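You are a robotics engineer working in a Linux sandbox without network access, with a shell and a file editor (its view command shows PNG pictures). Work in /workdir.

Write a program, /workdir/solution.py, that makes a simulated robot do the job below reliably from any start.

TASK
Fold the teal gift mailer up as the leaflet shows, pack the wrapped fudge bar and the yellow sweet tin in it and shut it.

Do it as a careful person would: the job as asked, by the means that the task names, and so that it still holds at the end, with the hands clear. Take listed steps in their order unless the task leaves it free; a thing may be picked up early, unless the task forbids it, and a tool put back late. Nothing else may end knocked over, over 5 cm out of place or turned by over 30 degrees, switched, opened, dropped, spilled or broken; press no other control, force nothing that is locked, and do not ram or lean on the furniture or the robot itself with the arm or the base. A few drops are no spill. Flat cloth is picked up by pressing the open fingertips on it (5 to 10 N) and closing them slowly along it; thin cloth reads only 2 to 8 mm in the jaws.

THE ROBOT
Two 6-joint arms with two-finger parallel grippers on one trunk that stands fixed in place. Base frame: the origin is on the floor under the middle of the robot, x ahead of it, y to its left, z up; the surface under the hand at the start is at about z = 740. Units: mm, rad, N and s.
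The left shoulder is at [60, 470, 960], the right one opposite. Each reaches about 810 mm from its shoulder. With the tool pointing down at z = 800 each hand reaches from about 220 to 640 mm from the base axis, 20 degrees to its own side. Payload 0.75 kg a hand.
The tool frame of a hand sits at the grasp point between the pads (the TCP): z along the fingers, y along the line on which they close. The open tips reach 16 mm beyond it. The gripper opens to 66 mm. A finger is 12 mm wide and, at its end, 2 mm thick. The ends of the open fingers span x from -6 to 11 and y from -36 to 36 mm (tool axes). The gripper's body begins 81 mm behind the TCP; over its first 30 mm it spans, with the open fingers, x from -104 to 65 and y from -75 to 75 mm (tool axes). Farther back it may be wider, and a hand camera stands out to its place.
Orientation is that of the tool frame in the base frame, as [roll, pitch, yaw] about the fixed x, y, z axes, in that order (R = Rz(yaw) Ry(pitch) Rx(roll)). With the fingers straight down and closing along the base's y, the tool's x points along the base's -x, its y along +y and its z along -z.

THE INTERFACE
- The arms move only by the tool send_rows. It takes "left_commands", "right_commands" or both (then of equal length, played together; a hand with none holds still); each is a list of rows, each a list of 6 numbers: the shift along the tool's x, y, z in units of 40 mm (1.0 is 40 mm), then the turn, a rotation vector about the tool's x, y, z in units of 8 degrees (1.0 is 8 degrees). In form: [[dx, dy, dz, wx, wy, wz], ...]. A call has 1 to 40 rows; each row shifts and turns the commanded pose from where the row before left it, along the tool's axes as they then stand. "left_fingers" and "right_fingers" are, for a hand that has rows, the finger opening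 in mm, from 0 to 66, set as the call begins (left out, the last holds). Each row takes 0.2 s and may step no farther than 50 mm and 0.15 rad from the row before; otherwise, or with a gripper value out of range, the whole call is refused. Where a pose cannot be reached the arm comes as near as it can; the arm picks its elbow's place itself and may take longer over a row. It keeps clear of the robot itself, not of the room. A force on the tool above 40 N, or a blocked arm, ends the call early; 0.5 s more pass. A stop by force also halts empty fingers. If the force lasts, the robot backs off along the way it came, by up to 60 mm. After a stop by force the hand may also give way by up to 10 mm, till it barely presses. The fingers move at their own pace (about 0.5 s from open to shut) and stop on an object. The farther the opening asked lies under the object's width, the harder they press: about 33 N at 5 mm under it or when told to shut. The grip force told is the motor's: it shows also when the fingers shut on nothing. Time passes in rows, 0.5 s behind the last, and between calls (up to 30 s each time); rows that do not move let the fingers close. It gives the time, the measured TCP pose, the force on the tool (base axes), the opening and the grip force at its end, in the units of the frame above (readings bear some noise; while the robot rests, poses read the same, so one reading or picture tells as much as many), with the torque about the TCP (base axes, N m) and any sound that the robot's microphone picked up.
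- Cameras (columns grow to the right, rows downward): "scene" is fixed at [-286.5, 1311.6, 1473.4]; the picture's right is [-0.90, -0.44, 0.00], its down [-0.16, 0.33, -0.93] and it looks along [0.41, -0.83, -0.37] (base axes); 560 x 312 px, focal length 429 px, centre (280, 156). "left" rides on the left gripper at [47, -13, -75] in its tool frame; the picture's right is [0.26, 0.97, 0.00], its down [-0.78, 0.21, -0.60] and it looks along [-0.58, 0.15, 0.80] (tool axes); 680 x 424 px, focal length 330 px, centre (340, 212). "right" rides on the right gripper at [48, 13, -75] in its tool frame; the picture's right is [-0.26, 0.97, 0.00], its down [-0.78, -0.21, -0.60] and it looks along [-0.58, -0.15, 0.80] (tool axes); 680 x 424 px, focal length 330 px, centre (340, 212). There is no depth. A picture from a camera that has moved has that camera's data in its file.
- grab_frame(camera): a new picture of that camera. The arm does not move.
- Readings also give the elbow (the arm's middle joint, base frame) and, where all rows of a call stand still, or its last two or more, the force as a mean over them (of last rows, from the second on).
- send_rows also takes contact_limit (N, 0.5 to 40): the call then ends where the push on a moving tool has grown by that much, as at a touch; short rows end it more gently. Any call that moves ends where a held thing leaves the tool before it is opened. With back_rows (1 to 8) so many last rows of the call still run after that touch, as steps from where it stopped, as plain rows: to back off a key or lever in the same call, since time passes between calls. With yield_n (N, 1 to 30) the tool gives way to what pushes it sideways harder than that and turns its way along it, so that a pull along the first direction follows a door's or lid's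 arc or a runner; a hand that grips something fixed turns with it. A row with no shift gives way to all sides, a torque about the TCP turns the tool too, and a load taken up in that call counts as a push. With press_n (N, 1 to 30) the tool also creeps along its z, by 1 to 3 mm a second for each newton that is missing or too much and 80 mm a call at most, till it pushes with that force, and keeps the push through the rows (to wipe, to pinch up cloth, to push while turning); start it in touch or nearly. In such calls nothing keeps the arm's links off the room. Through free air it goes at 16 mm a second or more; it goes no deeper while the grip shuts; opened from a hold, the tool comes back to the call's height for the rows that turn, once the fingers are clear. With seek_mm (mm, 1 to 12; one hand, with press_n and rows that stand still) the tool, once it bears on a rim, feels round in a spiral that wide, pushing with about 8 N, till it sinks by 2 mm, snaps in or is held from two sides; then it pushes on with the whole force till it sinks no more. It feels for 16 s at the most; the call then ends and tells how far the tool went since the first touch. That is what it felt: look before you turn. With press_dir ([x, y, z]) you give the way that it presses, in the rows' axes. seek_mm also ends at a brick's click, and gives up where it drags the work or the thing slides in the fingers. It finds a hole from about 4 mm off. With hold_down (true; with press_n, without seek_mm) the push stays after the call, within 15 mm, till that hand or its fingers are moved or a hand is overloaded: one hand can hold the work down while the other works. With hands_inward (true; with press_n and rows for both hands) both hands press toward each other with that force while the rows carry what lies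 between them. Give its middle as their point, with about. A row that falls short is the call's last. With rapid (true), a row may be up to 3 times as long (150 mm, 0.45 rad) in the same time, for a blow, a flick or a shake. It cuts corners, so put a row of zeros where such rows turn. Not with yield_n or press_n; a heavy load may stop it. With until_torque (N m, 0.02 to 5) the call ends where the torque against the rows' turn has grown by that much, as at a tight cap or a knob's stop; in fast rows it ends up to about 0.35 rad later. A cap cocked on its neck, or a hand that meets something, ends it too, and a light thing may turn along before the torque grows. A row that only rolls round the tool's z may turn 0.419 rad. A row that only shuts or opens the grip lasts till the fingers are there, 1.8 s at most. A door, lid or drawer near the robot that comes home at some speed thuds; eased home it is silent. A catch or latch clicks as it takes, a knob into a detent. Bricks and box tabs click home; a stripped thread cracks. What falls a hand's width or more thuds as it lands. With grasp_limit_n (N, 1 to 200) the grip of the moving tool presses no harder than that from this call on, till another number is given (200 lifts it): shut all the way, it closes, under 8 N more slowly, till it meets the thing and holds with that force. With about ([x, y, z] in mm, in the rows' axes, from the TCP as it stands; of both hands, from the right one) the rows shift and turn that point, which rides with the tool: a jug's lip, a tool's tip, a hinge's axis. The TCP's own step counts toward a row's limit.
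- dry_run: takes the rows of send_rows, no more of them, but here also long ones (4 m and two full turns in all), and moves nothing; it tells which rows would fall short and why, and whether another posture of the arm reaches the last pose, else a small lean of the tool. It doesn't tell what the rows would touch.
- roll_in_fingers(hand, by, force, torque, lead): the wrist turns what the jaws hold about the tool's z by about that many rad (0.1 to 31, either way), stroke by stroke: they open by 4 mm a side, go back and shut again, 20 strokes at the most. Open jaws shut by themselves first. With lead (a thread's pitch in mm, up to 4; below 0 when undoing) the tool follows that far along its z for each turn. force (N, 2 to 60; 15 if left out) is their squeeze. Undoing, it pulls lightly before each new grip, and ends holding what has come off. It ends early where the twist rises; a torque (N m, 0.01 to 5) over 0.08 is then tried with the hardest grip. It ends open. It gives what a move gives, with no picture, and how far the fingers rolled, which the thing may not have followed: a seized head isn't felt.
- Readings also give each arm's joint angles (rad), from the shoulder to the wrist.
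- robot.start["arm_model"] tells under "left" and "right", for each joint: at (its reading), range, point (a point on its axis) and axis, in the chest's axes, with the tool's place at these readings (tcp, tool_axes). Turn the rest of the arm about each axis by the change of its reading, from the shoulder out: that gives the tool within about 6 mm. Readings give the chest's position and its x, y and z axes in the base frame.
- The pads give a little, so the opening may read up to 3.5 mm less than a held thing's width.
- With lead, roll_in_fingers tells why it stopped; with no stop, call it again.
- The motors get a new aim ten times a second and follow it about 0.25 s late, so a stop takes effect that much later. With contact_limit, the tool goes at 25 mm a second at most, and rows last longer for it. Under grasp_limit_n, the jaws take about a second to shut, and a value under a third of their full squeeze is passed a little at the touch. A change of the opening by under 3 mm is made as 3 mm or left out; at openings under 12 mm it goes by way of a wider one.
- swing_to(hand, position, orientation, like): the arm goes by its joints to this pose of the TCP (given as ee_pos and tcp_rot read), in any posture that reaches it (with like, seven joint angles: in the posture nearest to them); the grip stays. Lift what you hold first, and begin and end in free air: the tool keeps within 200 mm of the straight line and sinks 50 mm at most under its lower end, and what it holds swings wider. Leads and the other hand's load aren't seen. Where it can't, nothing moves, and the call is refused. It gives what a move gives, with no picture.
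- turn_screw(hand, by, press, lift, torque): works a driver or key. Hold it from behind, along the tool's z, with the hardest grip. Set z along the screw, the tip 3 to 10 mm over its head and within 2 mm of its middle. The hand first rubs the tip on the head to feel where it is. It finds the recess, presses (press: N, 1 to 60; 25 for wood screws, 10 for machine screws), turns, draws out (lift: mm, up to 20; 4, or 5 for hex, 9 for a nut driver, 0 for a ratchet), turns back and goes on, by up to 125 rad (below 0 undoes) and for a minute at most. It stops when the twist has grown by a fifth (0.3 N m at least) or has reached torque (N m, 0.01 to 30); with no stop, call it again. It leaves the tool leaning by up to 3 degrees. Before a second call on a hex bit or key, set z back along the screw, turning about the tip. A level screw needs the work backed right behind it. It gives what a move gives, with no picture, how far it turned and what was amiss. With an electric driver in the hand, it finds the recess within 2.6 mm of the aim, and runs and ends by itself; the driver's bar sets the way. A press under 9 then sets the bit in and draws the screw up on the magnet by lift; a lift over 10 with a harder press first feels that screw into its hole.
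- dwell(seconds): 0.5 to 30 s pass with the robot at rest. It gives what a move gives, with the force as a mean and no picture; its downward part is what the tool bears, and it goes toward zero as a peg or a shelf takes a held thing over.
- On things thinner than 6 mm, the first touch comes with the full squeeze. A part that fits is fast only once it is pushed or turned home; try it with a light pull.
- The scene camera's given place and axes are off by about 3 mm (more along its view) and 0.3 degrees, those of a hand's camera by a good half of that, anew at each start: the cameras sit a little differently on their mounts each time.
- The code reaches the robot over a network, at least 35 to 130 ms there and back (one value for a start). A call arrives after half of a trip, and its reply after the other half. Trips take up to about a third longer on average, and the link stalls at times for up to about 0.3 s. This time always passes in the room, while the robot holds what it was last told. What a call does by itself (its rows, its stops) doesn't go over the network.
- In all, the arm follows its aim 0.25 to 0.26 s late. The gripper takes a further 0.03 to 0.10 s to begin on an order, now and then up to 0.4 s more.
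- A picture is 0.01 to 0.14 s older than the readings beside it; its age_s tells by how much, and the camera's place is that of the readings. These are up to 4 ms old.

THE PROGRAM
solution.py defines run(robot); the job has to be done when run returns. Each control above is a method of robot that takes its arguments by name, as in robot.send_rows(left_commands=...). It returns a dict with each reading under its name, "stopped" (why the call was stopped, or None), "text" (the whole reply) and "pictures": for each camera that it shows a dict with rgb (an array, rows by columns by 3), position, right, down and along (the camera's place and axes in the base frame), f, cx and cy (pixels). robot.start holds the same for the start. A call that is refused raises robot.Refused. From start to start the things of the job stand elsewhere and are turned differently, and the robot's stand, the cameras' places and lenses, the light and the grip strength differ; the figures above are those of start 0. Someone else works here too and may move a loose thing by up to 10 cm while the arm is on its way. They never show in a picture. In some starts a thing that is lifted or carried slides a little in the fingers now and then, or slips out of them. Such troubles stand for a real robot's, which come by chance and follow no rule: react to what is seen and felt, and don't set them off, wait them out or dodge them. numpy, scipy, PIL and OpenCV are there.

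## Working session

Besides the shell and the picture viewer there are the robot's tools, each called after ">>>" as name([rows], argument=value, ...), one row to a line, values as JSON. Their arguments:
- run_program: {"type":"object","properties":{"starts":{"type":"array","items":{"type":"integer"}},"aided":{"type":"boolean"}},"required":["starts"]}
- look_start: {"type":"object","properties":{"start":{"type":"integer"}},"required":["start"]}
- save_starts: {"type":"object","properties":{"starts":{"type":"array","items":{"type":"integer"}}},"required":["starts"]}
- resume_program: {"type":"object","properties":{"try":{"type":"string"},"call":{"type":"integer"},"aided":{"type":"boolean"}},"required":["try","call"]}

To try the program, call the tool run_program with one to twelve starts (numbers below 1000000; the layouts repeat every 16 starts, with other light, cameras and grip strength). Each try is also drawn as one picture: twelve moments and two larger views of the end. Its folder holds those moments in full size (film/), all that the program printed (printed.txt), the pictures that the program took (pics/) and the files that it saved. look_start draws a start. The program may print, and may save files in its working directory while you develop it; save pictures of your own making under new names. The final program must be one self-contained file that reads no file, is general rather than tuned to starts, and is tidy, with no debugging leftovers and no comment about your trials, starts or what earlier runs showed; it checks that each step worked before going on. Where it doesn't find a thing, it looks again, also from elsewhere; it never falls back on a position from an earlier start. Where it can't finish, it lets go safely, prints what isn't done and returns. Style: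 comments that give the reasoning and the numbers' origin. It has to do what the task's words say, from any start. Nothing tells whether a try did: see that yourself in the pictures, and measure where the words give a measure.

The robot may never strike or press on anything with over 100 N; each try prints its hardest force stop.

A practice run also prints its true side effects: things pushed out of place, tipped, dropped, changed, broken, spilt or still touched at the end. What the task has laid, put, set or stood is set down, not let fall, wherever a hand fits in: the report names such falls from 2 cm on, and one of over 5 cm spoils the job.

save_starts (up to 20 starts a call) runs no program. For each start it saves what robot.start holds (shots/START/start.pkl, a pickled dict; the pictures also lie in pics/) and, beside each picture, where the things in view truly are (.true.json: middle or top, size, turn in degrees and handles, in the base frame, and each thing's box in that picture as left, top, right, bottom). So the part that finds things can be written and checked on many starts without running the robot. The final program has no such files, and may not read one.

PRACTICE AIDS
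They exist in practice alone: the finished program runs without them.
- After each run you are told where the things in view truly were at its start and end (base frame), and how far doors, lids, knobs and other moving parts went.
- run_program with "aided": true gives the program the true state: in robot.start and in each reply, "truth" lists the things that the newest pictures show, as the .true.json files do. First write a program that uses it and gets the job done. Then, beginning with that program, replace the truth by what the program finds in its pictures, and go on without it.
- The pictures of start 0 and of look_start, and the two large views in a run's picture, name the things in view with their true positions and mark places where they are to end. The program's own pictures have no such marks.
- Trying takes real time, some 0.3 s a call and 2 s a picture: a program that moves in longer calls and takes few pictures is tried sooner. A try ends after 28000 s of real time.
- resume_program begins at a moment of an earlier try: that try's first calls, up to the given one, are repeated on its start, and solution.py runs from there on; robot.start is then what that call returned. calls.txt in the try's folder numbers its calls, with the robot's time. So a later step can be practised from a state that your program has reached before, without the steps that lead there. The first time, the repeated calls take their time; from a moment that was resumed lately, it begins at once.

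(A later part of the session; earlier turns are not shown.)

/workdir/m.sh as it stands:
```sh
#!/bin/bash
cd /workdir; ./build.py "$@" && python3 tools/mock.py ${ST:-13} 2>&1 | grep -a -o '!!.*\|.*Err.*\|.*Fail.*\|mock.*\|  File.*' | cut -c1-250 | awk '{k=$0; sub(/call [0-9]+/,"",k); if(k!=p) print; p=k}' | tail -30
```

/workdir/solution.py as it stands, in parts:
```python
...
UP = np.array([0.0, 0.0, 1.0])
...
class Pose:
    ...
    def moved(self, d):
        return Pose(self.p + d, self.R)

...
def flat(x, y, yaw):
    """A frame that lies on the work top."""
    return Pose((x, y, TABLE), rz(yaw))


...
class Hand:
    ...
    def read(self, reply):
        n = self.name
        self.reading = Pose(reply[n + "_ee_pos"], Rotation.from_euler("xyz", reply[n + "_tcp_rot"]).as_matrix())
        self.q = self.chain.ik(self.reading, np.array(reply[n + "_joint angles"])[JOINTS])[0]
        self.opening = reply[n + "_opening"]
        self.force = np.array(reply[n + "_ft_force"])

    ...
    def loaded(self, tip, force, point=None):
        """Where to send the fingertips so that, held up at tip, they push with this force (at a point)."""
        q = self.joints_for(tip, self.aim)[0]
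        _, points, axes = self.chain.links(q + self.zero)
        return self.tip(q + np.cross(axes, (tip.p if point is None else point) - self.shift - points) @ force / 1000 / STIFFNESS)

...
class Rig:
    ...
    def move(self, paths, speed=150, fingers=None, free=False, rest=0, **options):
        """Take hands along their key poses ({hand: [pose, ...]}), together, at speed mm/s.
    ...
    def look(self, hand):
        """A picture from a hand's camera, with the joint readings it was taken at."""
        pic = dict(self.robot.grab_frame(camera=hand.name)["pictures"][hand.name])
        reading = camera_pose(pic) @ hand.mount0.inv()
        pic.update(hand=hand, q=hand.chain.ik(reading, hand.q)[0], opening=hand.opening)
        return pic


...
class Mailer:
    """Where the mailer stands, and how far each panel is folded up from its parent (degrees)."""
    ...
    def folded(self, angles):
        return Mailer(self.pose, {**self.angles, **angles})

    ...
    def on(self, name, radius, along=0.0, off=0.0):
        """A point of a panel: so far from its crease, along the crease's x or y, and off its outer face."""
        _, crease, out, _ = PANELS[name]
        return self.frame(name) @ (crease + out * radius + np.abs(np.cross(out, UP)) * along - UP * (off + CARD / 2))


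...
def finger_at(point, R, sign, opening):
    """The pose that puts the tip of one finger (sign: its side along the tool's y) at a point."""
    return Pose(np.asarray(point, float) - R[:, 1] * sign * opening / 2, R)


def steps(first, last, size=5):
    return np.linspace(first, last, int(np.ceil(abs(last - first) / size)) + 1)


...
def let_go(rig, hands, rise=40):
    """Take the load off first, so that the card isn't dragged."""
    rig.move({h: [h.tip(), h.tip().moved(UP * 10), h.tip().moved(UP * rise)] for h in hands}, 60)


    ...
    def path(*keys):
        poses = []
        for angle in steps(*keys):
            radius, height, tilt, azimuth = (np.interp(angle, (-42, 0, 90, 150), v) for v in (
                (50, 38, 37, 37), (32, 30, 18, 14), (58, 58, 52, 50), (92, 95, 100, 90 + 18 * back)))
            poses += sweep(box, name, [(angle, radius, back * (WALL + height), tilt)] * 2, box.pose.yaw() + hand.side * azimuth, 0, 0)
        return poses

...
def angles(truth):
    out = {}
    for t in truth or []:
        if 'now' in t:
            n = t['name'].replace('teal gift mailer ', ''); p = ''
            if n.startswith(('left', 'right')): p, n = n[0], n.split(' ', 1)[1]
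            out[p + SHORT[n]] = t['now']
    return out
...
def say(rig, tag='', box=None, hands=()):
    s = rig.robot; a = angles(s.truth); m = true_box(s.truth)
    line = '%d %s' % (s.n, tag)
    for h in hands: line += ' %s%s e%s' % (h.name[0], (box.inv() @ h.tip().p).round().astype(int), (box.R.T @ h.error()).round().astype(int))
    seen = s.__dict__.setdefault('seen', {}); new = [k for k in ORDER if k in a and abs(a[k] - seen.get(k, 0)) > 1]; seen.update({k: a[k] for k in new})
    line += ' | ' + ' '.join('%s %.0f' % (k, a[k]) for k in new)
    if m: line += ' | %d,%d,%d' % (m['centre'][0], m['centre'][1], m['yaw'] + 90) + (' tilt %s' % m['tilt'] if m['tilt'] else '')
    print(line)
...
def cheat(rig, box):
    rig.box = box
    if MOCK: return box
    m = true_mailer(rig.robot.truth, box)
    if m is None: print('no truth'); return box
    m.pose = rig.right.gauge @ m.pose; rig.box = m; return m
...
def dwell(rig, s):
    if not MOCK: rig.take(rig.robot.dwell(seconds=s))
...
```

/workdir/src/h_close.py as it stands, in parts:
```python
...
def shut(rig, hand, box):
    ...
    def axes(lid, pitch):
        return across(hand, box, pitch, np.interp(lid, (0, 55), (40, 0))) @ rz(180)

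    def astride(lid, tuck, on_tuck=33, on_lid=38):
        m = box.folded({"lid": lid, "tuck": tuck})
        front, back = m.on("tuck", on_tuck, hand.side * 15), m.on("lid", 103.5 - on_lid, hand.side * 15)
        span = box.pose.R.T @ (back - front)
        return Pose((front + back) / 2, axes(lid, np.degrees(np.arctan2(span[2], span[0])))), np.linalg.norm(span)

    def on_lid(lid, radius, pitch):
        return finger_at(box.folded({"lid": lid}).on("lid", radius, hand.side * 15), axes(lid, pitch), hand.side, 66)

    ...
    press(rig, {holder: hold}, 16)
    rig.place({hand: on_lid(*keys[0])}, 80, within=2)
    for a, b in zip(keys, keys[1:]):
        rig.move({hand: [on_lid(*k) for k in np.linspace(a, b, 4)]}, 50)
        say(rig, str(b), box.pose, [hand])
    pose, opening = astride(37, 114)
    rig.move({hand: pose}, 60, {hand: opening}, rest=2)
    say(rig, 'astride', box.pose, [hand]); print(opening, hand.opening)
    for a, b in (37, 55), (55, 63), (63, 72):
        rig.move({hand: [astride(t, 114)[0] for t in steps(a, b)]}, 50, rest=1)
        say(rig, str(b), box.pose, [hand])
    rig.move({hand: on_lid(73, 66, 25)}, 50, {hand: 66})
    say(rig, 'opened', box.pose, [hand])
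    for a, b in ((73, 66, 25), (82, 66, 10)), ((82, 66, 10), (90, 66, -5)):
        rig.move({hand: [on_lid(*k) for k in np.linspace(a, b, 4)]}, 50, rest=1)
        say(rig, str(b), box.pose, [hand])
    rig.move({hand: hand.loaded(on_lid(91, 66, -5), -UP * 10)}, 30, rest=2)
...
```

```bash
cd /workdir; cat src/g_work.py; cat build.py; cat exp/lib.py; cat tools/mock.py
```

```text
# ---------------------------------------------------------------- basic moves on the mailer

def leaning(azimuth, tilt, roll=0):
    """Tool axes of a hand that leans by tilt toward an azimuth.

    With roll 0 the fingers are abreast and the camera is below; with roll +-90 one lies over the other.
    """
    return rz(azimuth - 180) @ ry(-tilt) @ DOWN @ rz(roll)


def stacked(azimuth, tilt, camera=180):
    """One finger over the other, with the camera toward an azimuth. Also the lower finger's sign."""
    roll = 90 if sind(camera - azimuth) * (leaning(0, 0, 90)[1, 0]) > 0 else -90
    return leaning(azimuth, tilt, roll), int(np.sign(leaning(0, 0, roll)[0, 1]))


def finger_at(point, R, sign, opening):
    """The pose that puts the tip of one finger (sign: its side along the tool's y) at a point."""
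    return Pose(np.asarray(point, float) - R[:, 1] * sign * opening / 2, R)


def steps(first, last, size=5):
    return np.linspace(first, last, int(np.ceil(abs(last - first) / size)) + 1)


def press(rig, poses, force=12.0):
    """Come straight down on the card at {hand: pose} and lean on it."""
    rig.place({h: p.moved(UP * 8) for h, p in poses.items()}, 100, fingers={h: 0 for h in poses}, within=2)
    rig.move({h: [p, h.loaded(p, -UP * force)] for h, p in poses.items()}, 25)


def let_go(rig, hands, rise=40):
    """Take the load off first, so that the card isn't dragged."""
    rig.move({h: [h.tip(), h.tip().moved(UP * 10), h.tip().moved(UP * rise)] for h in hands}, 60)


def curl(rig, hand, box, name, length, along, angle=32, weight=22, squeeze=12, camera=180):
    """Bend a flat panel up: one finger stands behind its crease, the other squeezes its edge, and the hand rocks."""
    _, _, out, _ = PANELS[name]
    out = box.pose.R @ out
    azimuth = np.degrees(np.arctan2(out[1], out[0]))
    span = min(length + 7, 66)
    edge = box.pose @ (Mailer(flat(0, 0, 0)).on(name, length - 2, along) - UP * TABLE)
    foot = edge - out * span + UP * CARD
    R, outer = stacked(azimuth, 4.5, camera)
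    start = finger_at(edge + out * 7, R, outer, span)

    def rocked(tilt, force):
        R = stacked(azimuth, tilt, camera)[0]
        return hand.loaded(finger_at(foot, R, -outer, span), -UP * force, foot)

    travel(rig, {hand: start.moved(UP * 60)}, {hand: span})
    rig.place({hand: start.moved(UP * 6)}, 80)
    # The outer finger comes down on the table and nudges the blank, so it is sure to lie against the edge.
    rig.move({hand: [start, start.moved(-out * 8), hand.loaded(finger_at(edge, stacked(azimuth, 2.5, camera)[0], outer, span), -UP * weight)]}, 25)
    say(rig, 'down', box.pose, [hand])
    rig.move({hand: rocked(2, weight)}, fingers={hand: span - 12}, rest=3, grasp_limit_n=squeeze)
    width = hand.opening
    rig.move({hand: [rocked(a, weight) for a in steps(2, -angle)[1:]]}, 60, rest=3)
    say(rig, 'curled', box.pose, [hand]); print(width, hand.opening, rig.reply[hand.name + '_grip_force'], end=' ')
    held = hand.opening > span - 9
    rig.move({hand: rocked(-angle, 3)}, fingers={hand: 66}, rest=2, grasp_limit_n=200)
    let_go(rig, [hand], 50)
    say(rig, 'free', box.pose, [hand])
    return held


def sweep(box, name, keys, azimuth, opening=0, camera=180):
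    """Poses that keep the lower fingertip on a panel's outer face, through (angle, radius, along, tilt) keys."""
    poses = []
    for a, b in zip(np.array(keys, float), np.array(keys[1:], float)):
        for u in np.linspace(0, 1, int(abs(b[0] - a[0]) / 5) + 2)[1:]:
            angle, radius, along, tilt = a + (b - a) * u
            R, lower = stacked(azimuth, tilt, camera)
            poses.append(finger_at(box.folded({name: angle}).on(name, radius, along, 0 if opening else 1), R, lower, opening))
    return poses


def raise_back(rig, box):
    left, right = rig.hands
    yaw = box.pose.yaw()
    hold = Pose(box.pose @ (15, 0, CARD), stacked(-88, 48)[0])
    R, lower = stacked(88, 60)
    start = finger_at(box.pose @ (280, 10, 4.5), R, lower, 66)
    travel(rig, {right: hold.moved(UP * 60), left: start.moved(UP * 50)}, {left: 66, right: 0})
    press(rig, {right: hold}, 16)
    rig.place({left: start}, 80)
    rig.move({left: [finger_at(box.pose @ p, R, lower, 66) for p in ((266, 10, 4.5), (240, 10, 10))]}, 40)
    say(rig, 'under', box.pose, [left, right])
    keys = [(3, 186, 10, 60), (15, 188, 10, 60), (30, 190, 10, 58), (50, 192, 10, 55), (75, 194, 10, 50), (100, 195, 10, 45), (112, 195, 10, 45)]
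    for a, b in zip(keys, keys[1:]):
        rig.move({left: sweep(box, "back", [a, b], 88, 66)}, 60); say(rig, str(b), box.pose, [left])
    dwell(rig, 10)
    rig.move({left: sweep(box, "back", [keys[-1], keys[-2], keys[-3], (45, 200, 10, 55), (40, 240, 10, 55)], 88, 66)}, 100)
    say(rig, 'off', box.pose, [left, right])
    let_go(rig, [right], 30)


def felt_angle(hand, box, name, opening, sign):
    """The angle of a panel whose outer face touches this fingertip."""
    _, crease, out, _ = PANELS[name]
    tip = hand.tip() @ (0, sign * opening / 2, 0)
    d = box.folded({name: 0}).frame(name).inv() @ tip - crease
    return np.degrees(np.arctan2(d[2], d @ out) + (CARD / 2 + (0 if opening else 1)) / np.hypot(d[2], d @ out))


def overfold(rig, hand, holder, box, name, key, azimuth, opening=0, goal=144):
    """Push a panel on from key till it is felt to be at its goal; the soft arms give way by up to 25 degrees."""
    lower, held, key = stacked(azimuth, key[3])[1], holder.tip().p, list(key)
    for _ in range(4):
        shifted = Mailer(box.pose.moved((holder.tip().p - held) * (1, 1, 0)), box.angles)
        short = goal - felt_angle(hand, shifted, name, opening, lower)
        say(rig, 'short %.0f' % short, box.pose, [hand, holder])
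        if short < 1.5 or key[0] >= goal + 25:
            break
        last, key = key, [min(key[0] + short + 2, goal + 25)] + key[1:]
        rig.move({hand: sweep(box, name, [last, key], azimuth, opening)}, 40, rest=1)
    dwell(rig, 2)
    return key


def crease_back(rig, box):
    left, right = rig.hands
    yaw = box.pose.yaw()
    hold = Pose(box.pose @ (-50, -80, CARD), leaning(yaw - 140, 45, 105))
    keys = [(35, 200, -40, 70), (40, 140, -50, 70), (60, 125, -55, 70), (80, 80, -55, 65), (100, 50, -55, 55), (135, 50, -55, 45)]
    travel(rig, {right: hold.moved(UP * 50), left: sweep(box, "back", keys[:1] * 2, 88)[0]}, {left: 0, right: 0})
    press(rig, {right: hold}, 20)
    rig.move({left: sweep(box, "back", keys, 88)}, 70)
    key = overfold(rig, left, right, box, "back", keys[-1], 88)
    rig.move({left: sweep(box, "back", [key, (90, 48, -55, 55), (25, 110, -55, 55)], 88)}, 80)
    say(rig, 'off', box.pose, [left, right])
    let_go(rig, [left, right], 60)
    say(rig, 'back', box.pose, [left])


def raise_front(rig, box):
    left, right = rig.hands
    yaw = box.pose.yaw()
    hold = Pose(box.pose @ (18, 75, CARD), leaning(yaw + 90, 40, 90))
    azimuth = -85
    R, lower = stacked(azimuth, 60)
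    start = finger_at(box.pose @ (-122, 45, 4.5), R, lower, 66)
    travel(rig, {left: hold.moved(UP * 70), right: start.moved(UP * 50)}, {left: 0, right: 66})
    press(rig, {left: hold}, 20)
    rig.place({right: start}, 80)
    rig.move({right: [finger_at(box.pose @ p, R, lower, 66) for p in ((-108, 45, 4.5), (-98, 45, 8))]}, 40)
    keys = [(10, 45, 45, 60), (30, 47, 45, 60), (60, 48, 45, 60), (90, 48, 45, 55), (135, 48, 45, 50)]
    for a, b in zip(keys, keys[1:]):
        say(rig, str(a), box.pose, [left, right])
        rig.move({right: sweep(box, "front", [a, b], azimuth, 66)}, 50)
    key = overfold(rig, right, left, box, "front", keys[-1], azimuth, 66)
    rig.move({right: sweep(box, "front", [key, (90, 50, 45, 50), (50, 70, 45, 50)], azimuth, 66)}, 80)
    let_go(rig, [left, right], 70)
    say(rig, 'front', box.pose, [right])


def front_grip(hand, box, lean=32, along=38, depth=30):
    """The pose that pinches the standing front wall from above, leaning to the hand's own side."""
    wall = box.frame("front")
    # On the flat blank the fingers would lie level, pointing at the crease.
    R = wall.R @ ry(-90) @ rz(90 * hand.side) @ DOWN @ ry(lean)
    return Pose(box.on("front", HEIGHT - depth, hand.side * along, -CARD / 2), R)


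def take_front(rig, hand, box):
    grip = front_grip(hand, box.folded({'front': 88}))
    above = grip.moved(-grip.R[:, 2] * 60)
    travel(rig, {hand: above}, {hand: 34})
    rig.place({hand: grip}, 80)
    rig.grip({hand: 0}, 4)
    hand.holds = grip
    say(rig, 'gripped', box.pose, [hand]); print(hand.opening)


def drop_front(rig, hand):
    rig.move({hand: hand.holds}, 30)
    rig.grip({hand: 30}, 3)
    rig.move({hand: hand.goal().moved(-hand.goal().R[:, 2] * 60)}, 100, free=True)
    hand.holds = None


def carry_box(rig, hand, box, goal):
    grip = box.pose.inv() @ hand.holds
    hand.holds = goal @ grip
    rig.move({hand: [box.pose.toward(goal, u).moved(UP * 2) @ grip for u in np.linspace(0, 1, 12)] + [hand.holds]}, 100, rest=1)
    box.pose = goal
    say(rig, 'carried', box.pose, [hand])


def fold_ear(rig, hand, box, wall, goal=158):
    name, back = (wall + " ear", hand.side), 1 if wall == "back" else -1

    def path(*keys):
        poses = []
        for angle in steps(*keys):
            radius, height, tilt, azimuth = (np.interp(angle, (-42, 0, 90, 150), v) for v in (
                (50, 38, 37, 37), (32, 30, 18, 14), (58, 58, 52, 50), (92, 95, 100, 90 + 18 * back)))
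            poses += sweep(box, name, [(angle, radius, back * (WALL + height), tilt)] * 2, box.pose.yaw() + hand.side * azimuth, 0, 0)
        return poses

    start = path(-42, -42)[0]
    travel(rig, {hand: start.moved(-start.R[:, 2] * 35)}, {hand: 0})
    rig.place({hand: start}, 80)
    keys = (-42, 10, 60, 100, goal)
    for a, b in zip(keys, keys[1:]):
        rig.move({hand: path(a, b)}, 50)
        say(rig, str(b), box.pose, [hand])
    away = path(goal, 60)
    rig.move({hand: away + [away[-1].moved(-start.R[:, 2] * 50)]}, 80)
    say(rig, 'ear', box.pose, rig.hands)


def raise_side(rig, hand, box):
    holder, side = rig.other(hand), hand.side
    grip, azimuth = holder.holds, box.pose.yaw() + side * 90
    R, lower = stacked(azimuth, 60, 0)
    start = finger_at(box.pose @ (0, side * 232, 5), R, lower, 66)
    travel(rig, {hand: start.moved(UP * 40)}, {hand: 66})
    rig.place({hand: start}, 60)
    edge = box.pose @ Pose((0, -side * SIDE, 0), np.eye(3))
    rig.move({holder: edge @ Pose((0, 0, 1), rx(side * 5)) @ edge.inv() @ grip}, 40)
    say(rig, 'lifted', box.pose, rig.hands)
    rig.move({hand: [finger_at(box.pose @ (0, side * y, z), R, lower, 66) for y, z in ((210, 5), (190, 9))]}, 40)
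    say(rig, 'under', box.pose, rig.hands)
    rig.move({holder: [grip, holder.loaded(grip, -UP * 14)]}, 30)
    keys = [(5, 102, 0, 60), (30, 104, 0, 60), (60, 106, 0, 60), (90, 106, 0, 60), (115, 106, 0, 60)]
    for a, b in zip(keys, keys[1:]):
        say(rig, str(a[0]), box.pose, [hand])
        rig.move({hand: sweep(box, ("outer", side), [a, b], azimuth, 66, 0)}, 60)
    say(rig, 'up', box.pose, [hand])
    rig.move({hand: sweep(box, ("outer", side), [keys[-1], (60, 112, 0, 60), (45, 160, 0, 60)], azimuth, 66, 0)}, 80)
    say(rig, 'side', box.pose, [hand])


def over_side(hand, box, y, z, tilt, opening):
    """Fingers astride a side wall, the inner one at (y, z)."""
    R, outer = stacked(box.pose.yaw() + hand.side * 90, tilt, 0)
    return finger_at(box.pose @ (-2, hand.side * y, z), R @ ry(7), -outer, opening)


def roll_side(rig, hand, box):
    holder = rig.other(hand)
    rig.move({holder: holder.loaded(holder.holds, -UP * 14)}, 30)
    travel(rig, {hand: over_side(hand, box, 190, 80, 15, 55)}, {hand: 55})
    rig.move({hand: [over_side(hand, box, *key, 55) for key in ((140, 96, 19), (100, 104, 24), (70, 100, 26), (48, 84, 28), (42, 68, 28))]}, 70)
    for key in (42, 46, 15, 50), (50, 30, 0, 40), (61, 32, 0, 29), (71, 36, 0, 19):
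        rig.move({hand: over_side(hand, box, *key)}, 50, {hand: key[3]})
        say(rig, str(key), box.pose, [hand])


def lock_side(rig, hand, box):
    def tilted(pose, tilt, y, z):
        pivot = box.pose @ Pose((0, hand.side * y, z), np.eye(3))
        return pivot @ Pose((0, 0, 0), rx(hand.side * tilt)) @ pivot.inv() @ pose

    for _ in range(4):
        rig.move({hand: over_side(hand, box, 80, 38, 0, 10)}, 50, {hand: 16}, rest=1)
        rig.grip({hand: 0}, 3)
        grip = hand.tip()
        say(rig, 'pinched %.1f' % hand.opening, box.pose, [hand])
        if hand.opening > 10:
            rig.move({hand: tilted(grip, -14, 90, 38).moved(UP * 3)}, 40, rest=2)
            say(rig, 'lifted %.1f' % hand.opening, box.pose, [hand])
            rig.move({hand: grip}, 40, rest=1)
            say(rig, 'level %.1f' % hand.opening, box.pose, [hand])
        rig.move({hand: hand.loaded(tilted(grip, 18, 90, 62), -UP * 14)}, 40, rest=2)
        clicks = rig.reply["text"].count("click")
        say(rig, 'tilted', box.pose, [hand])
        rig.move({hand: tilted(grip, 18, 90, 62)}, 30)
        if clicks:
            break
    rig.move({hand: [over_side(hand, box, 70, z, 0, 30) for z in (45, 85)]}, 80, {hand: 30})
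    say(rig, 'open', box.pose, [hand])


def press_top(rig, hand, box):
    on = Pose(box.pose @ (-2, hand.side * 82.5, 66), box.pose.R @ ry(-20) @ rz(hand.side * 90) @ DOWN)
    travel(rig, {hand: on.moved(UP * 30)}, {hand: 0})
    press(rig, {hand: on}, 20)
    say(rig, 'pressed', box.pose, [hand])
    let_go(rig, [hand])
    say(rig, 'off', box.pose, [hand])


def stand_back(rig, hand, box, goal=97):
    """Bring back wall and lid upright with the pad of an open finger, reaching in behind the wing."""
    def pose(angle):
        R = leaning(box.pose.yaw() + hand.side * 90, 70)
        return finger_at(box.folded({"back": angle}).on("lid", 65, hand.side * 66), R, hand.side, 66)

    start = pose(box.angles["back"] - 14)
    travel(rig, {hand: start.moved(-start.R[:, 2] * 85)}, {hand: 66})
    rig.move({hand: [start] + [pose(a) for a in steps(box.angles["back"] - 14, goal)]}, 70, rest=1)
    say(rig, 'stood', box.pose, [hand])
    rig.move({hand: [pose(70), pose(70).moved(-start.R[:, 2] * 85)]}, 90)
    say(rig, 'off', box.pose, [hand])
#!/usr/bin/env python3
"""build.py exp.py [run mark]: solution.py = library + harness + experiment"""
import sys,glob,pickle,base64
src=''.join(open(f).read() for f in sorted(glob.glob('/workdir/src/[a-z]_*.py')))
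state=''
if len(sys.argv)>2:
    d=glob.glob('/workdir/runs/'+sys.argv[2]+'*')[0]
    st=pickle.load(open(d+'/states.pkl','rb'))[sys.argv[3]]; state=base64.b64encode(pickle.dumps(st)).decode(); print('resume',d.split('/')[-1],st['n'])
open('/workdir/solution.py','w').write(src+open('/workdir/src/dev.py').read()+'STATE=%r\n'%state+open('/workdir/exp/lib.py').read()+open(sys.argv[1]).read())
compile(open('/workdir/solution.py').read(),'s','exec')
def carry(rig, box, goal, spots, lean=25):
    keys=lambda h,p,z: Pose(p@(*spots[h],CARD+z), leaning(h.side*110,lean))
    travel(rig,{h:keys(h,box.pose,60) for h in spots},{h:0 for h in spots})
    press(rig,{h:keys(h,box.pose,0) for h in spots},5)
    way=[box.pose.toward(goal,u) for u in np.linspace(0,1,20)]
    rig.move({h:[h.loaded(keys(h,b,0),3*unit(keys(h,b,0).p-keys(h,a,0).p)-5*UP) for a,b in zip(way,way[1:])] for h in spots},80)
    say(rig,'carried',goal,list(spots))
    let_go(rig,list(spots),60)
    box.pose=goal
def shift_thing(rig,thing,to,width,limit):
    L=rig.left
    g=lambda p,z: Pose(p@(0,0,z),p.R@ry(0)@DOWN)
    travel(rig,{L:g(thing,60)},{L:66})
    rig.place({L:g(thing,4)},60)
    rig.grip({L:0},8,grasp_limit_n=limit); print(L.opening,rig.reply['left_grip_force'])
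    rig.move({L:[g(thing,15),g(to,15)]},120)
    rig.move({L:g(to,4)},30)
    rig.grip({L:66},3,grasp_limit_n=200)
    rig.move({L:g(to,70)},100)
def view(rig,hand,box,target,az,dist=260,tilt=0):
    travel(rig,{hand:viewpoint(hand,box.pose@target,leaning(az,tilt),dist)})
    rig.look(hand); return cheat(rig,box)
"""kinematic dry run of solution.py: reach, joint limits, clearance of hands from table, platform and each other"""
import sys,pickle,json,os,io,contextlib; sys.path.insert(0,'/workdir')
import numpy as np, solution as S
from solution import *
from scipy.spatial import cKDTree
def boxpts(x,y,z,st=8):
    g=np.stack(np.meshgrid(*[np.linspace(a,b,max(2,int((b-a)/st)+1)) for a,b in (x,y,z)],indexing='ij'),-1)
    m=np.ones(g.shape[:3],bool); m[1:-1,1:-1,1:-1]=False; return g[m]
def hand_points(side,opening):
    P={}
    f=[]
    for sg in (1,-1):
        c=finger_corners(sg,opening).reshape(3,4,3)
        for a,b in ((0,1),(1,2)):
            for u in np.linspace(0,1,12):
                q=c[a]*(1-u)+c[b]*u
                for v in np.linspace(0,1,5):
                    for w in (0,.5,1): f.append((q[0]*(1-v)+q[2]*v)*(1-w)+(q[1]*(1-v)+q[3]*v)*w)
    P['fingers']=np.array(f)
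    P['rail']=np.vstack([boxpts((-30,22),(-75,75),(-112,-81)),boxpts((-25,25),(-opening/2-27,opening/2+27),(-85,-66)),boxpts((-30,25),(-35,35),(-180,-112))])
    P['d405']=np.vstack([boxpts((-104,-58),(-22,22),(-135,-84)),boxpts((-60,-30),(-15,15),(-135,-105))])
    P['cam']=np.vstack([boxpts((42,65),(-side*13-12,-side*13+12),(-98,-74)),boxpts((20,45),(-side*13-4,-side*13+4),(-96,-86))])
    P['wrist']=boxpts((-25,25),(-25,25),(-235,-180))
    return P
class Mock:
    Refused=Exception
    def __init__(s,start):
        s.start=start; s.ch={h:Chain(start,h) for h in ('left','right')}; s.q={h:s.ch[h].at.copy() for h in s.ch}; s.cmd={h:s.ch[h].tool for h in s.ch}; s.op={h:66 for h in s.ch}; s.t=0; s.n=0; s.hands=None; s.trace=[]
    def reply(s):
        r=dict(stopped=None,text='',t=s.t)
        for h in s.ch:
            T=s.ch[h].fk(s.q[h]); r.update({h+'_ee_pos':T.p,h+'_tcp_rot':Rotation.from_matrix(T.R).as_euler('xyz'),h+'_joint angles':np.insert(s.q[h],2,0),h+'_opening':s.op[h],h+'_ft_force':[0,0,0],h+'_grip_force':0})
        return r
    def send_rows(s,**k):
        s.n+=1; cnt=max(len(k.get(h+'_commands',[])) for h in s.ch); warn={}
        for i in range(cnt):
            pts={}; body={}
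            for h in s.ch:
                s.op[h]=k.get(h+'_fingers',s.op[h])
                if h+'_commands' in k:
                    r=np.array(k[h+'_commands'][i]); s.cmd[h]=s.cmd[h]@Pose(r[:3]*40,rot(r[3:]*np.radians(8))); q,e=s.ch[h].ik(s.cmd[h],s.q[h])
                    if e>2: warn[h+' short']=round(e)
                    if np.abs(q-s.q[h]).max()>.45: warn[h+' jump']=round(np.abs(q-s.q[h]).max(),2)
                    if abs(q[4])<.15: warn[h+' singular']=round(q[4],2)
                    if q[2]<.2: warn[h+' stretched']=round(q[2],2)
                    s.q[h]=q
                H=getattr(s.hands,h) if s.hands else None
                T=H.tool(s.q[h]) if H else s.ch[h].fk(s.q[h]); P=hand_points(1 if h=='left' else -1,s.op[h]); L=s.ch[h].links(s.q[h])[1]
                W={a:T@b for a,b in P.items()}; W['fore']=(np.linspace(L[2],L[4],20)[:,None]+np.vstack([np.eye(3),-np.eye(3)])*25).reshape(-1,3)
                for a,p in W.items():
                    if a!='fingers' and p[:,2].min()<TABLE+8: warn[h+' '+a+' table']=min(warn.get(h+' '+a+' table',99),round(p[:,2].min()-TABLE))
                    d=np.maximum(p[:,0]-190,np.maximum(p[:,2]-855,770-p[:,2])).min()
                    if d<10: warn[h+' '+a+' platform']=min(warn.get(h+' '+a+' platform',99),round(d))
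                    for nm,d in (('sill',np.maximum.reduce([680-p[:,0],225-p[:,1],p[:,2]-885]).min()),('wall',(745-p[:,0]).min()),('leaflet',np.maximum.reduce([(400+.6*(p[:,2]-740)-p[:,0])*.86,p[:,1]+305,p[:,2]-1030]).min())):
                        if d<10: warn[h+' '+a+' '+nm]=min(warn.get(h+' '+a+' '+nm,99),round(d))
                body[h]=np.vstack([v for a,v in W.items() if a!='fingers'])
                pts[h]=np.vstack(list(W.values()))
            if s.hands and s.hands.box and os.environ.get('BOX'):
                for h in s.ch:
                    if h+'_commands' not in k: continue
                    for n in PANELS:
                        o=PANELS[n][3]; loc=s.hands.box.frame(n).inv()@body[h]; near=loc[(np.abs(loc[:,2]-1.4)<12)&(loc[:,:2]>o.min(0)[:2]-12).all(1)&(loc[:,:2]<o.max(0)[:2]+12).all(1)]
                        for p in near:
                            d=np.hypot(max(0,-cv2.pointPolygonTest(o[:,:2].astype('f4'),(float(p[0]),float(p[1])),True)),p[2]-1.4)
                            if d<12: warn[h,n]=min(warn.get((h,n),99),round(d))
            d=cKDTree(pts['left']).query(pts['right'],distance_upper_bound=40)[0].min()
            if d<15: warn['hands']=min(warn.get('hands',99),round(d))
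            s.t+=.2
        s.t+=.55
        if warn: print('   !! call',s.n,warn)
        return s.reply()
    def grab_frame(s,camera):
        s.n+=1; pic=dict(s.start['pictures'][camera])
        if camera!='scene':
            h=getattr(s.hands,camera); c=s.ch[camera].fk(s.q[camera])@h.mount0; pic.update(position=c.p,right=c.R[:,0],down=c.R[:,1],along=c.R[:,2])
        return dict(stopped=None,text='',pictures={camera:pic})
def main(n):
    st=pickle.load(open(f'/workdir/shots/{n}/start.pkl','rb')); m=Mock(st)
    t=[t for t in json.load(open(f'/workdir/shots/{n}/pics/000_scene.true.json'))['things'] if t['name']=='teal gift mailer'][0]
    S.survey=lambda rig: flat(*t['centre'][:2],t['yaw']+90)
    S.locate_flat=lambda rig,hand,guess: (rig.look(hand),guess)[1]
    S.MOCK=True; S.Hand.loaded=lambda s,tip,*a,**k: tip
    if S.STATE:
        import base64; rig,extra=restore(m,unplain(pickle.loads(base64.b64decode(S.STATE)))); m.n=rig.robot.n
        for h in rig.hands: m.q[h.name]=h.aim.copy(); m.cmd[h.name]=h.command=h.chain.fk(h.aim); m.op[h.name]=h.opening; h.q=h.aim.copy()
    else: rig,extra=Rig(Spy(m)),{}
    for h in rig.hands: h.sag*=0;h.sag_load*=0;h.friction*=0;h.friction_load*=0
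    m.hands=rig; rig.robot.rig=rig
    S.say=lambda rig,tag='',*a,**k: print(rig.robot.n,tag,end='; ')
    S.experiment(rig,**extra); print('\nmock time %.0f s, %d calls'%(m.t,m.n))
if __name__=='__main__': main(int(sys.argv[1]))
```

```bash
cd /workdir; cat runs/046_start13/printed.txt; ls runs/046_start13 runs/046_start13/film
```

```text
292 pinched 16.6 l[ 1 82 38] e[ 3 -3  0] | FW 89 BW 88 lO 89 lT 92 lI 71 lFE 89 lBE 89 rO 90 rT 79 rI 100 | 393,-35,-2 tilt 1
293 lifted 12.2 l[ 2 83 41] e[ 0  1 -3] | lT 57 lI 117 | 393,-36,-2 tilt 1
294 level 8.5 l[ 4 84 40] e[3 2 1] | lT 78 lI 103 | 394,-36,-3
    295 heard: click, click
295 tilted l[ 4 86 37] e[12 -9 20] | lO 90 lT 82 lI 98 rT 81 rI 98 | 394,-37,-3
297 open l[ 1 84 89] e[ 3 -1  4] |  | 394,-37,-3
303 pressed l[-3 83 64] e[ 12 -13  28] | lT 87 lI 93 rT 82 rI 97 | 394,-37,-2
304 off l[ -4  82 104] e[-1  0  0] |  | 394,-37,-2
mark walls 304
306 carried r[-43 -35  30] e[ 9 -7 -2] |  | 375,86,-7 tilt 1
309 bent l[130  61  98] e[ 3 -1  3] r[-54 -30  30] e[10 -6 -2] | BW 86 LID -56 TF 15 | 376,87,-7
310 off l[116 146 144] e[ 2  2 -1] r[-54 -30  30] e[ 9 -5 -2] | BW 88 LID -27 | 376,87,-7
mark open 316
45.3
325 in l[ 23 -32  17] e[-1 -2  0] |  | 373,80,-6
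      bar [-142.  195.    9.] -85 0
      tin [ 22. -32.  21.] -91 20
327 out l[  7 -30 118] e[0 0 1] |  | 373,80,-6
      bar [-142.  195.    9.] -85 0
      tin [ 23. -32.  12.] -91 0
36.1
334 in l[-20  20  16] e[0 0 1] |  | 373,80,-6
      bar [-20.  19.  20.] -90 9
      tin [ 23. -32.  12.] -91 0
336 out l[-33  20 117] e[1 0 1] |  | 371,81,-6
      bar [-22.  19.  12.] -90 0
      tin [ 23. -32.  12.] -91 0
mark packed 337
342 lid held r[ 81 -52 113] e[-1 -1 -1] |  | 371,81,-6
1.8
343 upright r[ 58 -54 119] e[ 4 -3 -1] | BW 90 LID -2 TF 3 rFE 90 | 375,79,-7
347 pinched l[ 56  53 201] e[ 0  0 -1] | TF 2 | 376,80,-7
1.8
348 50 l[ 30  52 190] e[0 0 1] | LID -0 TF 46 | 377,79,-7
349 90 l[ 21  52 168] e[0 0 2] | TF 86 | 378,79,-7
350 120 l[ 24  52 150] e[-1  0  2] | TF 116 | 378,79,-7
351 145 l[ 34  52 139] e[-1  0  2] | TF 141 lW -13 | 378,79,-8
353 off l[  1 144 174] e[-1 -1  0] | TF 73 lW -1 | 376,79,-7 tilt 1
mark tuck 353
356 30 l[ 72 117 120] e[7 6 0] | LID -1 lW 14 | 370,80,-4 tilt 1
357 60 l[ 59 106 121] e[ 8 10  1] | lW 35 | 369,79,-3 tilt 1
358 95 l[ 53  81 121] e[7 7 1] | lW 93 | 370,78,-4 tilt 1
359 125 l[ 54  57 120] e[2 3 0] | lW 135 | 372,79,-5 tilt 1
360 pinched l[ 52  51 120] e[-1 -1  0] | lW 172 | 378,78,-7 tilt 1
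5.5
362 dropped r[  53 -145  119] e[ 0 -1 -1] | LID -3 | 378,77,-6 tilt 1
mark wing 362
366 30 r[  74 -116  118] e[ 8 -6 -1] | rW 22 | 377,76,-6 tilt 1
367 60 r[  60 -101  119] e[ 8 -5 -2] | rW 53 | 377,77,-6 tilt 1
368 95 r[ 53 -79 119] e[ 6 -6 -1] | rW 94 | 378,77,-6 tilt 1
369 125 r[ 57 -58 119] e[ 2 -4 -1] | rW 128 | 378,77,-6 tilt 1
370 pinched r[ 55 -53 119] e[ 0 -1 -2] | rW 172 | 380,77,-5 tilt 1
5.1
372 dropped l[ 56 146 120] e[1 1 0] r[  56 -146  120] e[ 1 -1  0] | LID -10 lW 103 rW 91 | 380,78,-5
mark wings 372
378 (0, 88, -38) l[ 30  17 171] e[3 2 0] | LID 0 | 380,78,-5
379 (17, 82, -35) l[  5  17 160] e[3 2 1] | LID 16 | 380,78,-5
380 (35, 66, -18) l[-11  17 131] e[5 2 5] | BW 91 LID 29 TF 76 | 380,78,-5
381 astride l[ -7  13 121] e[ 0 -2  6] | LID 31 TF 115 | 376,79,-2
41.23144120432972 41.4
382 55 l[-19  11 101] e[ 2 -4  6] | LID 48 | 379,78,-2
383 63 l[-22  11  91] e[ 2 -4  7] | LID 56 | 380,78,-3
384 72 l[-24  10  77] e[ 2 -5  6] | LID 66 TF 114 | 382,77,-3
385 opened l[-24  13  86] e[16 -2 18] | LID 49 TF 92 | 378,79,-3
386 (82, 66, 10) l[-17  13 101] e[28 -2 35] | LID 37 | 378,79,-3
387 (90, 66, -5) l[ -7  12 115] e[39 -3 49] | LID 24 | 378,79,-3
   STOP 388 stopped in row 5 (left hand): the force on the tool passed its limit at 40 N (the readings are from after the stop); the commanded pose is now the mea
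388 pressed l[ -5  12 111] e[0 0 0] | TF 98 | 378,79,-3
389 off l[ -2  12 179] e[ 2  0 -2] | BW 90 TF 55 | 379,79,-3
390 shut l[ -1  12 181] e[3 0 0] | LID 26 | 379,79,-3
391 end |  | 379,79,-3
runs/046_start13:
calls.txt
film
film.png
log.pkl
pics
printed.txt
solution.py
states.pkl

runs/046_start13/film:
00_685s.png
01_722s.png
02_722s.png
03_760s.png
04_802s.png
05_802s.png
06_845s.png
07_845s.png
08_892s.png
09_940s.png
10_940s.png
11_985s.png
```

```bash
cd /workdir; python3 -c "
from PIL import Image
import glob
fs=sorted(glob.glob('runs/046_start13/film/*'))
for f in fs[-3:]: print(f,Image.open(f).size)
print(Image.open('runs/046_start13/film.png').size)
"; cat tools/lg.py tools/lq.py tools/ld.py tools/mont.py; sed -n 370,392p runs/046_start13/calls.txt | cut -c1-200
```

```text
runs/046_start13/film/09_940s.png (640, 400)
runs/046_start13/film/10_940s.png (640, 400)
runs/046_start13/film/11_985s.png (640, 400)
(1280, 1000)
import sys,pickle,glob; sys.path.insert(0,'/workdir')
from solution import *
d=glob.glob('/workdir/runs/'+sys.argv[1]+'*')[0]; hs=[{'l':'left','r':'right'}[c] for c in sys.argv[2]]; a,b=int(sys.argv[3]),int(sys.argv[4])
log,pics=pickle.load(open(d+'/log.pkl','rb'))
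for n,name,r in log:
    if a<=n<=b and name!='grab_frame':
        m=true_box(r.get('truth'))
        print(n,*['%s F%s op %s %s'%(np.array(r[h+'_ee_pos']).round().astype(int),np.array(r[h+'_ft_force']).round().astype(int),r[h+'_opening'],r[h+'_grip_force']) for h in hs],' '.join('%s %.0f'%(k,v) for k,v in angles(r.get('truth')).items() if abs(v)>1.5),m and '%d,%d,%d t%s'%(*m['centre'][:2],m['yaw']+90,m['tilt']))
import sys,pickle,glob; sys.path.insert(0,'/workdir')
from solution import *
d=glob.glob('/workdir/runs/'+sys.argv[1]+'*')[0]; h={'l':'left','r':'right'}[sys.argv[2]]; a,b=int(sys.argv[3]),int(sys.argv[4])
log,pics=pickle.load(open(d+'/log.pkl','rb'))
np.set_printoptions(precision=2)
for n,name,r in log:
    if a<=n<=b and name!='grab_frame':
        p,R,aim,way,sag=r['cmd'][h]; q=np.array(r[h+'_joint angles'])[JOINTS]
        print(n,'q',q,'q-aim',((q-aim)*1000).round().astype(int),'sag',(sag*1000).round().astype(int),'cmd-pos',(p-r[h+'_ee_pos']).round().astype(int),'F',np.array(r[h+'_ft_force']).round().astype(int),{k:round(v) for k,v in angles(r.get('truth')).items() if k in sys.argv[5:]})
import sys,pickle,glob,base64,os; sys.path.insert(0,'/workdir'); sys.path.insert(0,'/workdir/tools')
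from solution import *
def load(run,mark=None,src=None):
    d=glob.glob('/workdir/runs/'+run+'*')[0]; log,pics=pickle.load(open(d+'/log.pkl','rb'))
    rig=extra=None
    if mark:
        st=pickle.load(open(glob.glob('/workdir/runs/'+(src or run)+'*')[0]+'/states.pkl','rb'))[mark]
        class Rb: start={}; Refused=None
        rig,extra=restore(Rb,unplain(st))
    return rig,extra,log,pics
import sys
from PIL import Image, ImageDraw
# mont.py out cols scale [rot] files...
out=sys.argv[1]; cols=int(sys.argv[2]); sc=float(sys.argv[3]); fs=sys.argv[4:]
ims=[]
for f in fs:
    im=Image.open(f).convert('RGB')
    if ('_left' in f or '_right' in f) and 'film' not in f: im=im.rotate(180)
    im=im.resize((int(im.width*sc),int(im.height*sc)),Image.LANCZOS)
    ImageDraw.Draw(im).text((3,3),f.split('/')[-1],fill=(255,0,0))
    ims.append(im)
w=max(i.width for i in ims);h=max(i.height for i in ims)
M=Image.new('RGB',(w*cols,h*((len(ims)+cols-1)//cols)))
for i,im in enumerate(ims): M.paste(im,((i%cols)*w,(i//cols)*h))
M.save(out)
370 928.7 s send_rows
371 930.1 s send_rows
372 931.8 s send_rows
373 933.4 s send_rows
374 938.3 s send_rows
375 939.6 s send_rows
376 942.0 s send_rows
377 943.8 s send_rows
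378 945.7 s send_rows
379 947.5 s send_rows
380 950.4 s send_rows
381 952.8 s send_rows
382 956.5 s send_rows
383 958.7 s send_rows
384 961.3 s send_rows
385 963.6 s send_rows
386 966.6 s send_rows
387 968.9 s send_rows
388 970.5 s send_rows
389 972.3 s send_rows
390 974.4 s send_rows
391 985.0 s dwell
```

View /workdir/runs/046_start13/film.png

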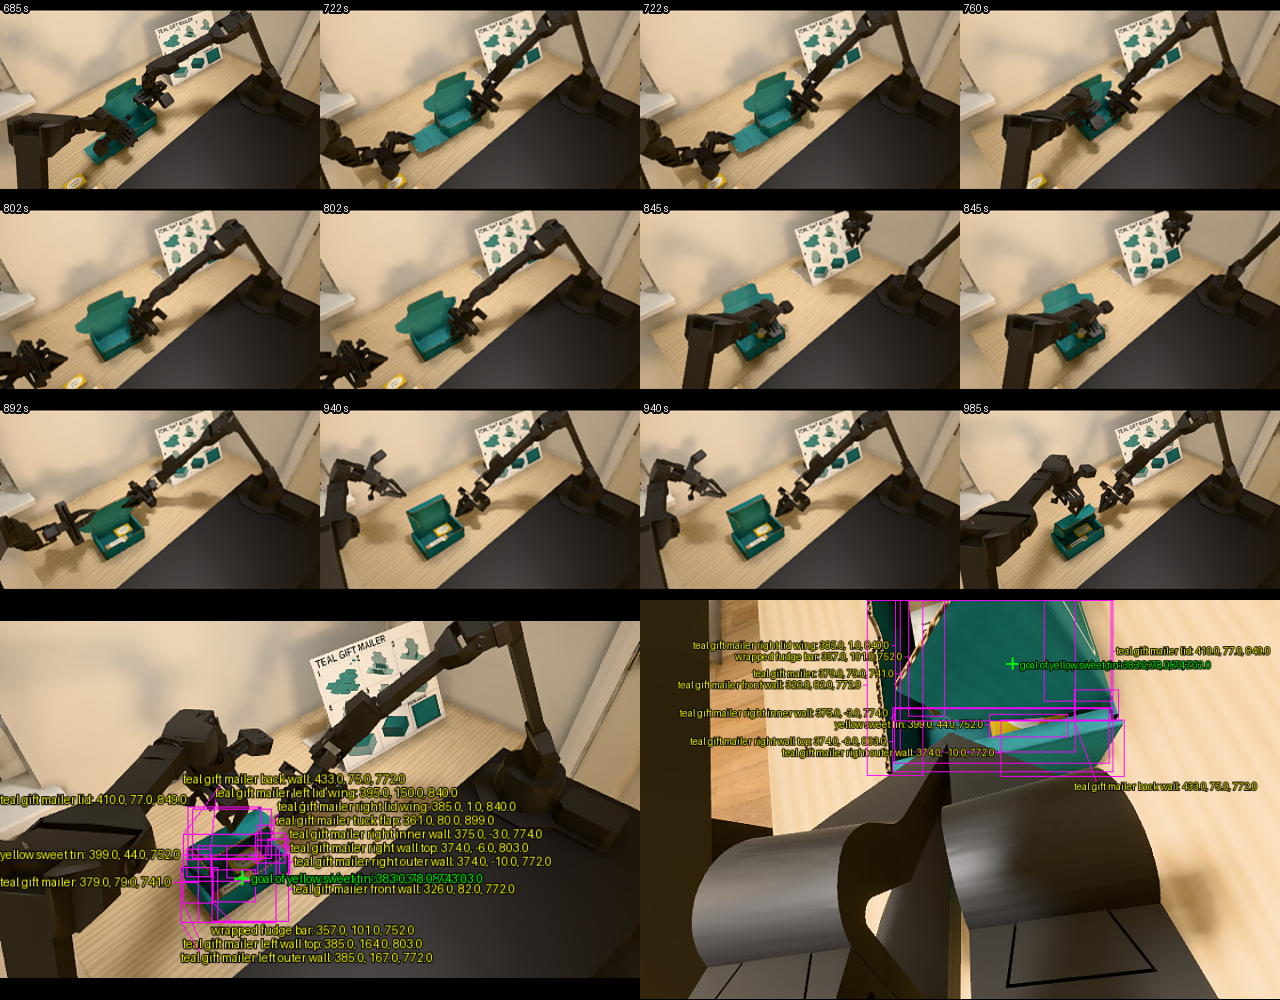

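```bash
cd /workdir; mkdir -p bak/046; cp -r src exp bak/046/; python3 - <<'E'
s=open('src/h_close.py').read()
a=s.index("    for a, b in (37, 55), (55, 63), (63, 72):")
s=s[:a]+'''    for a, b in (37, 55), (55, 63), (63, 72), (72, 77):
        rig.move({hand: [astride(t, 114)[0].moved(UP * 0) for t in steps(a, b)]}, 50, rest=1)
        say(rig, str(b), box.pose, [hand])
    keys = [(77, 66, 35), (78, 66, 5), (84, 66, -5), (90, 66, -10)]
    for a, b in zip(keys, keys[1:]):
        rig.move({hand: [on_lid(*k, 48) for k in np.linspace(a, b, 4)[1:]]}, 50, {hand: 48}, rest=1)
        say(rig, str(b), box.pose, [hand])
    rig.move({hand: hand.loaded(on_lid(91, 66, -10, 48), -UP * 10)}, 30, rest=2)
    say(rig, 'pressed', box.pose, [hand])
    let_go(rig, [hand], 70)
    say(rig, 'off', box.pose, [hand])
    let_go(rig, [holder], 70)
    say(rig, 'shut', box.pose, [hand])
'''
s=s.replace('''    def on_lid(lid, radius, pitch):
        return finger_at(box.folded({"lid": lid}).on("lid", radius, hand.side * 15), axes(lid, pitch), hand.side, 66)''','''    def on_lid(lid, radius, pitch, opening=66):
        return finger_at(box.folded({"lid": lid}).on("lid", radius, hand.side * 15), axes(lid, pitch), hand.side, opening)''')
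s=s.replace("[astride(t, 114)[0].moved(UP * 0) for t in steps(a, b)]","[astride(t, 114, *np.array([np.interp(t, (63, 77), v) for v in ((33, 20), (38, 46))]))[0] for t in steps(a, b)]")
s=s.replace("keys = [(77, 66, 35), (78, 66, 5), (84, 66, -5), (90, 66, -10)]","keys = [(77, 58, 12), (79, 62, -3), (84, 66, -8), (90, 66, -10)]")
open('src/h_close.py','w').write(s)
E
cat > exp/e22.py <<'E'
def experiment(rig,box):
    L,R=rig.hands
    box=cheat(rig,box)
    shut(rig,L,box)
    dwell(rig,20); say(rig,'end'); print(angles(rig.robot.truth))
    rig.look(L); rig.look(R)
E
python3 - <<'E'
import sys; sys.path.insert(0,'/workdir')
from solution import *
m=Mailer(flat(0,0,0),{'back':90})
for t in (63,68,72,77):
    a,b=np.interp(t,(63,77),(33,20)),np.interp(t,(63,77),(38,46))
    k=m.folded({'lid':t,'tuck':114}); f=k.on('tuck',a)-UP*740; g=k.on('lid',103.5-b)-UP*740; print(t,f,g,np.linalg.norm(f-g),np.degrees(np.arctan2(*(g-f)[[2,0]])))
E
./m.sh exp/e22.py 046 wings
```

```text
63 [-41.8   0.   76.2] [-4.2  0.  93.1] 41.231441204329734 24.162766531431174
68 [-42.9   0.   72.5] [-4.1  0.  86.9] 41.39456102031273 20.329786076934695
72 [-43.8   0.   69.4] [-3.5  0.  82.1] 42.221167096249594 17.43975621900845
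77 [-44.9   0.   65.5] [-2.2  0.  76.4] 44.06747309471849 14.342166647009917
resume 046_start13 372
mock time 37 s, 393 calls
```

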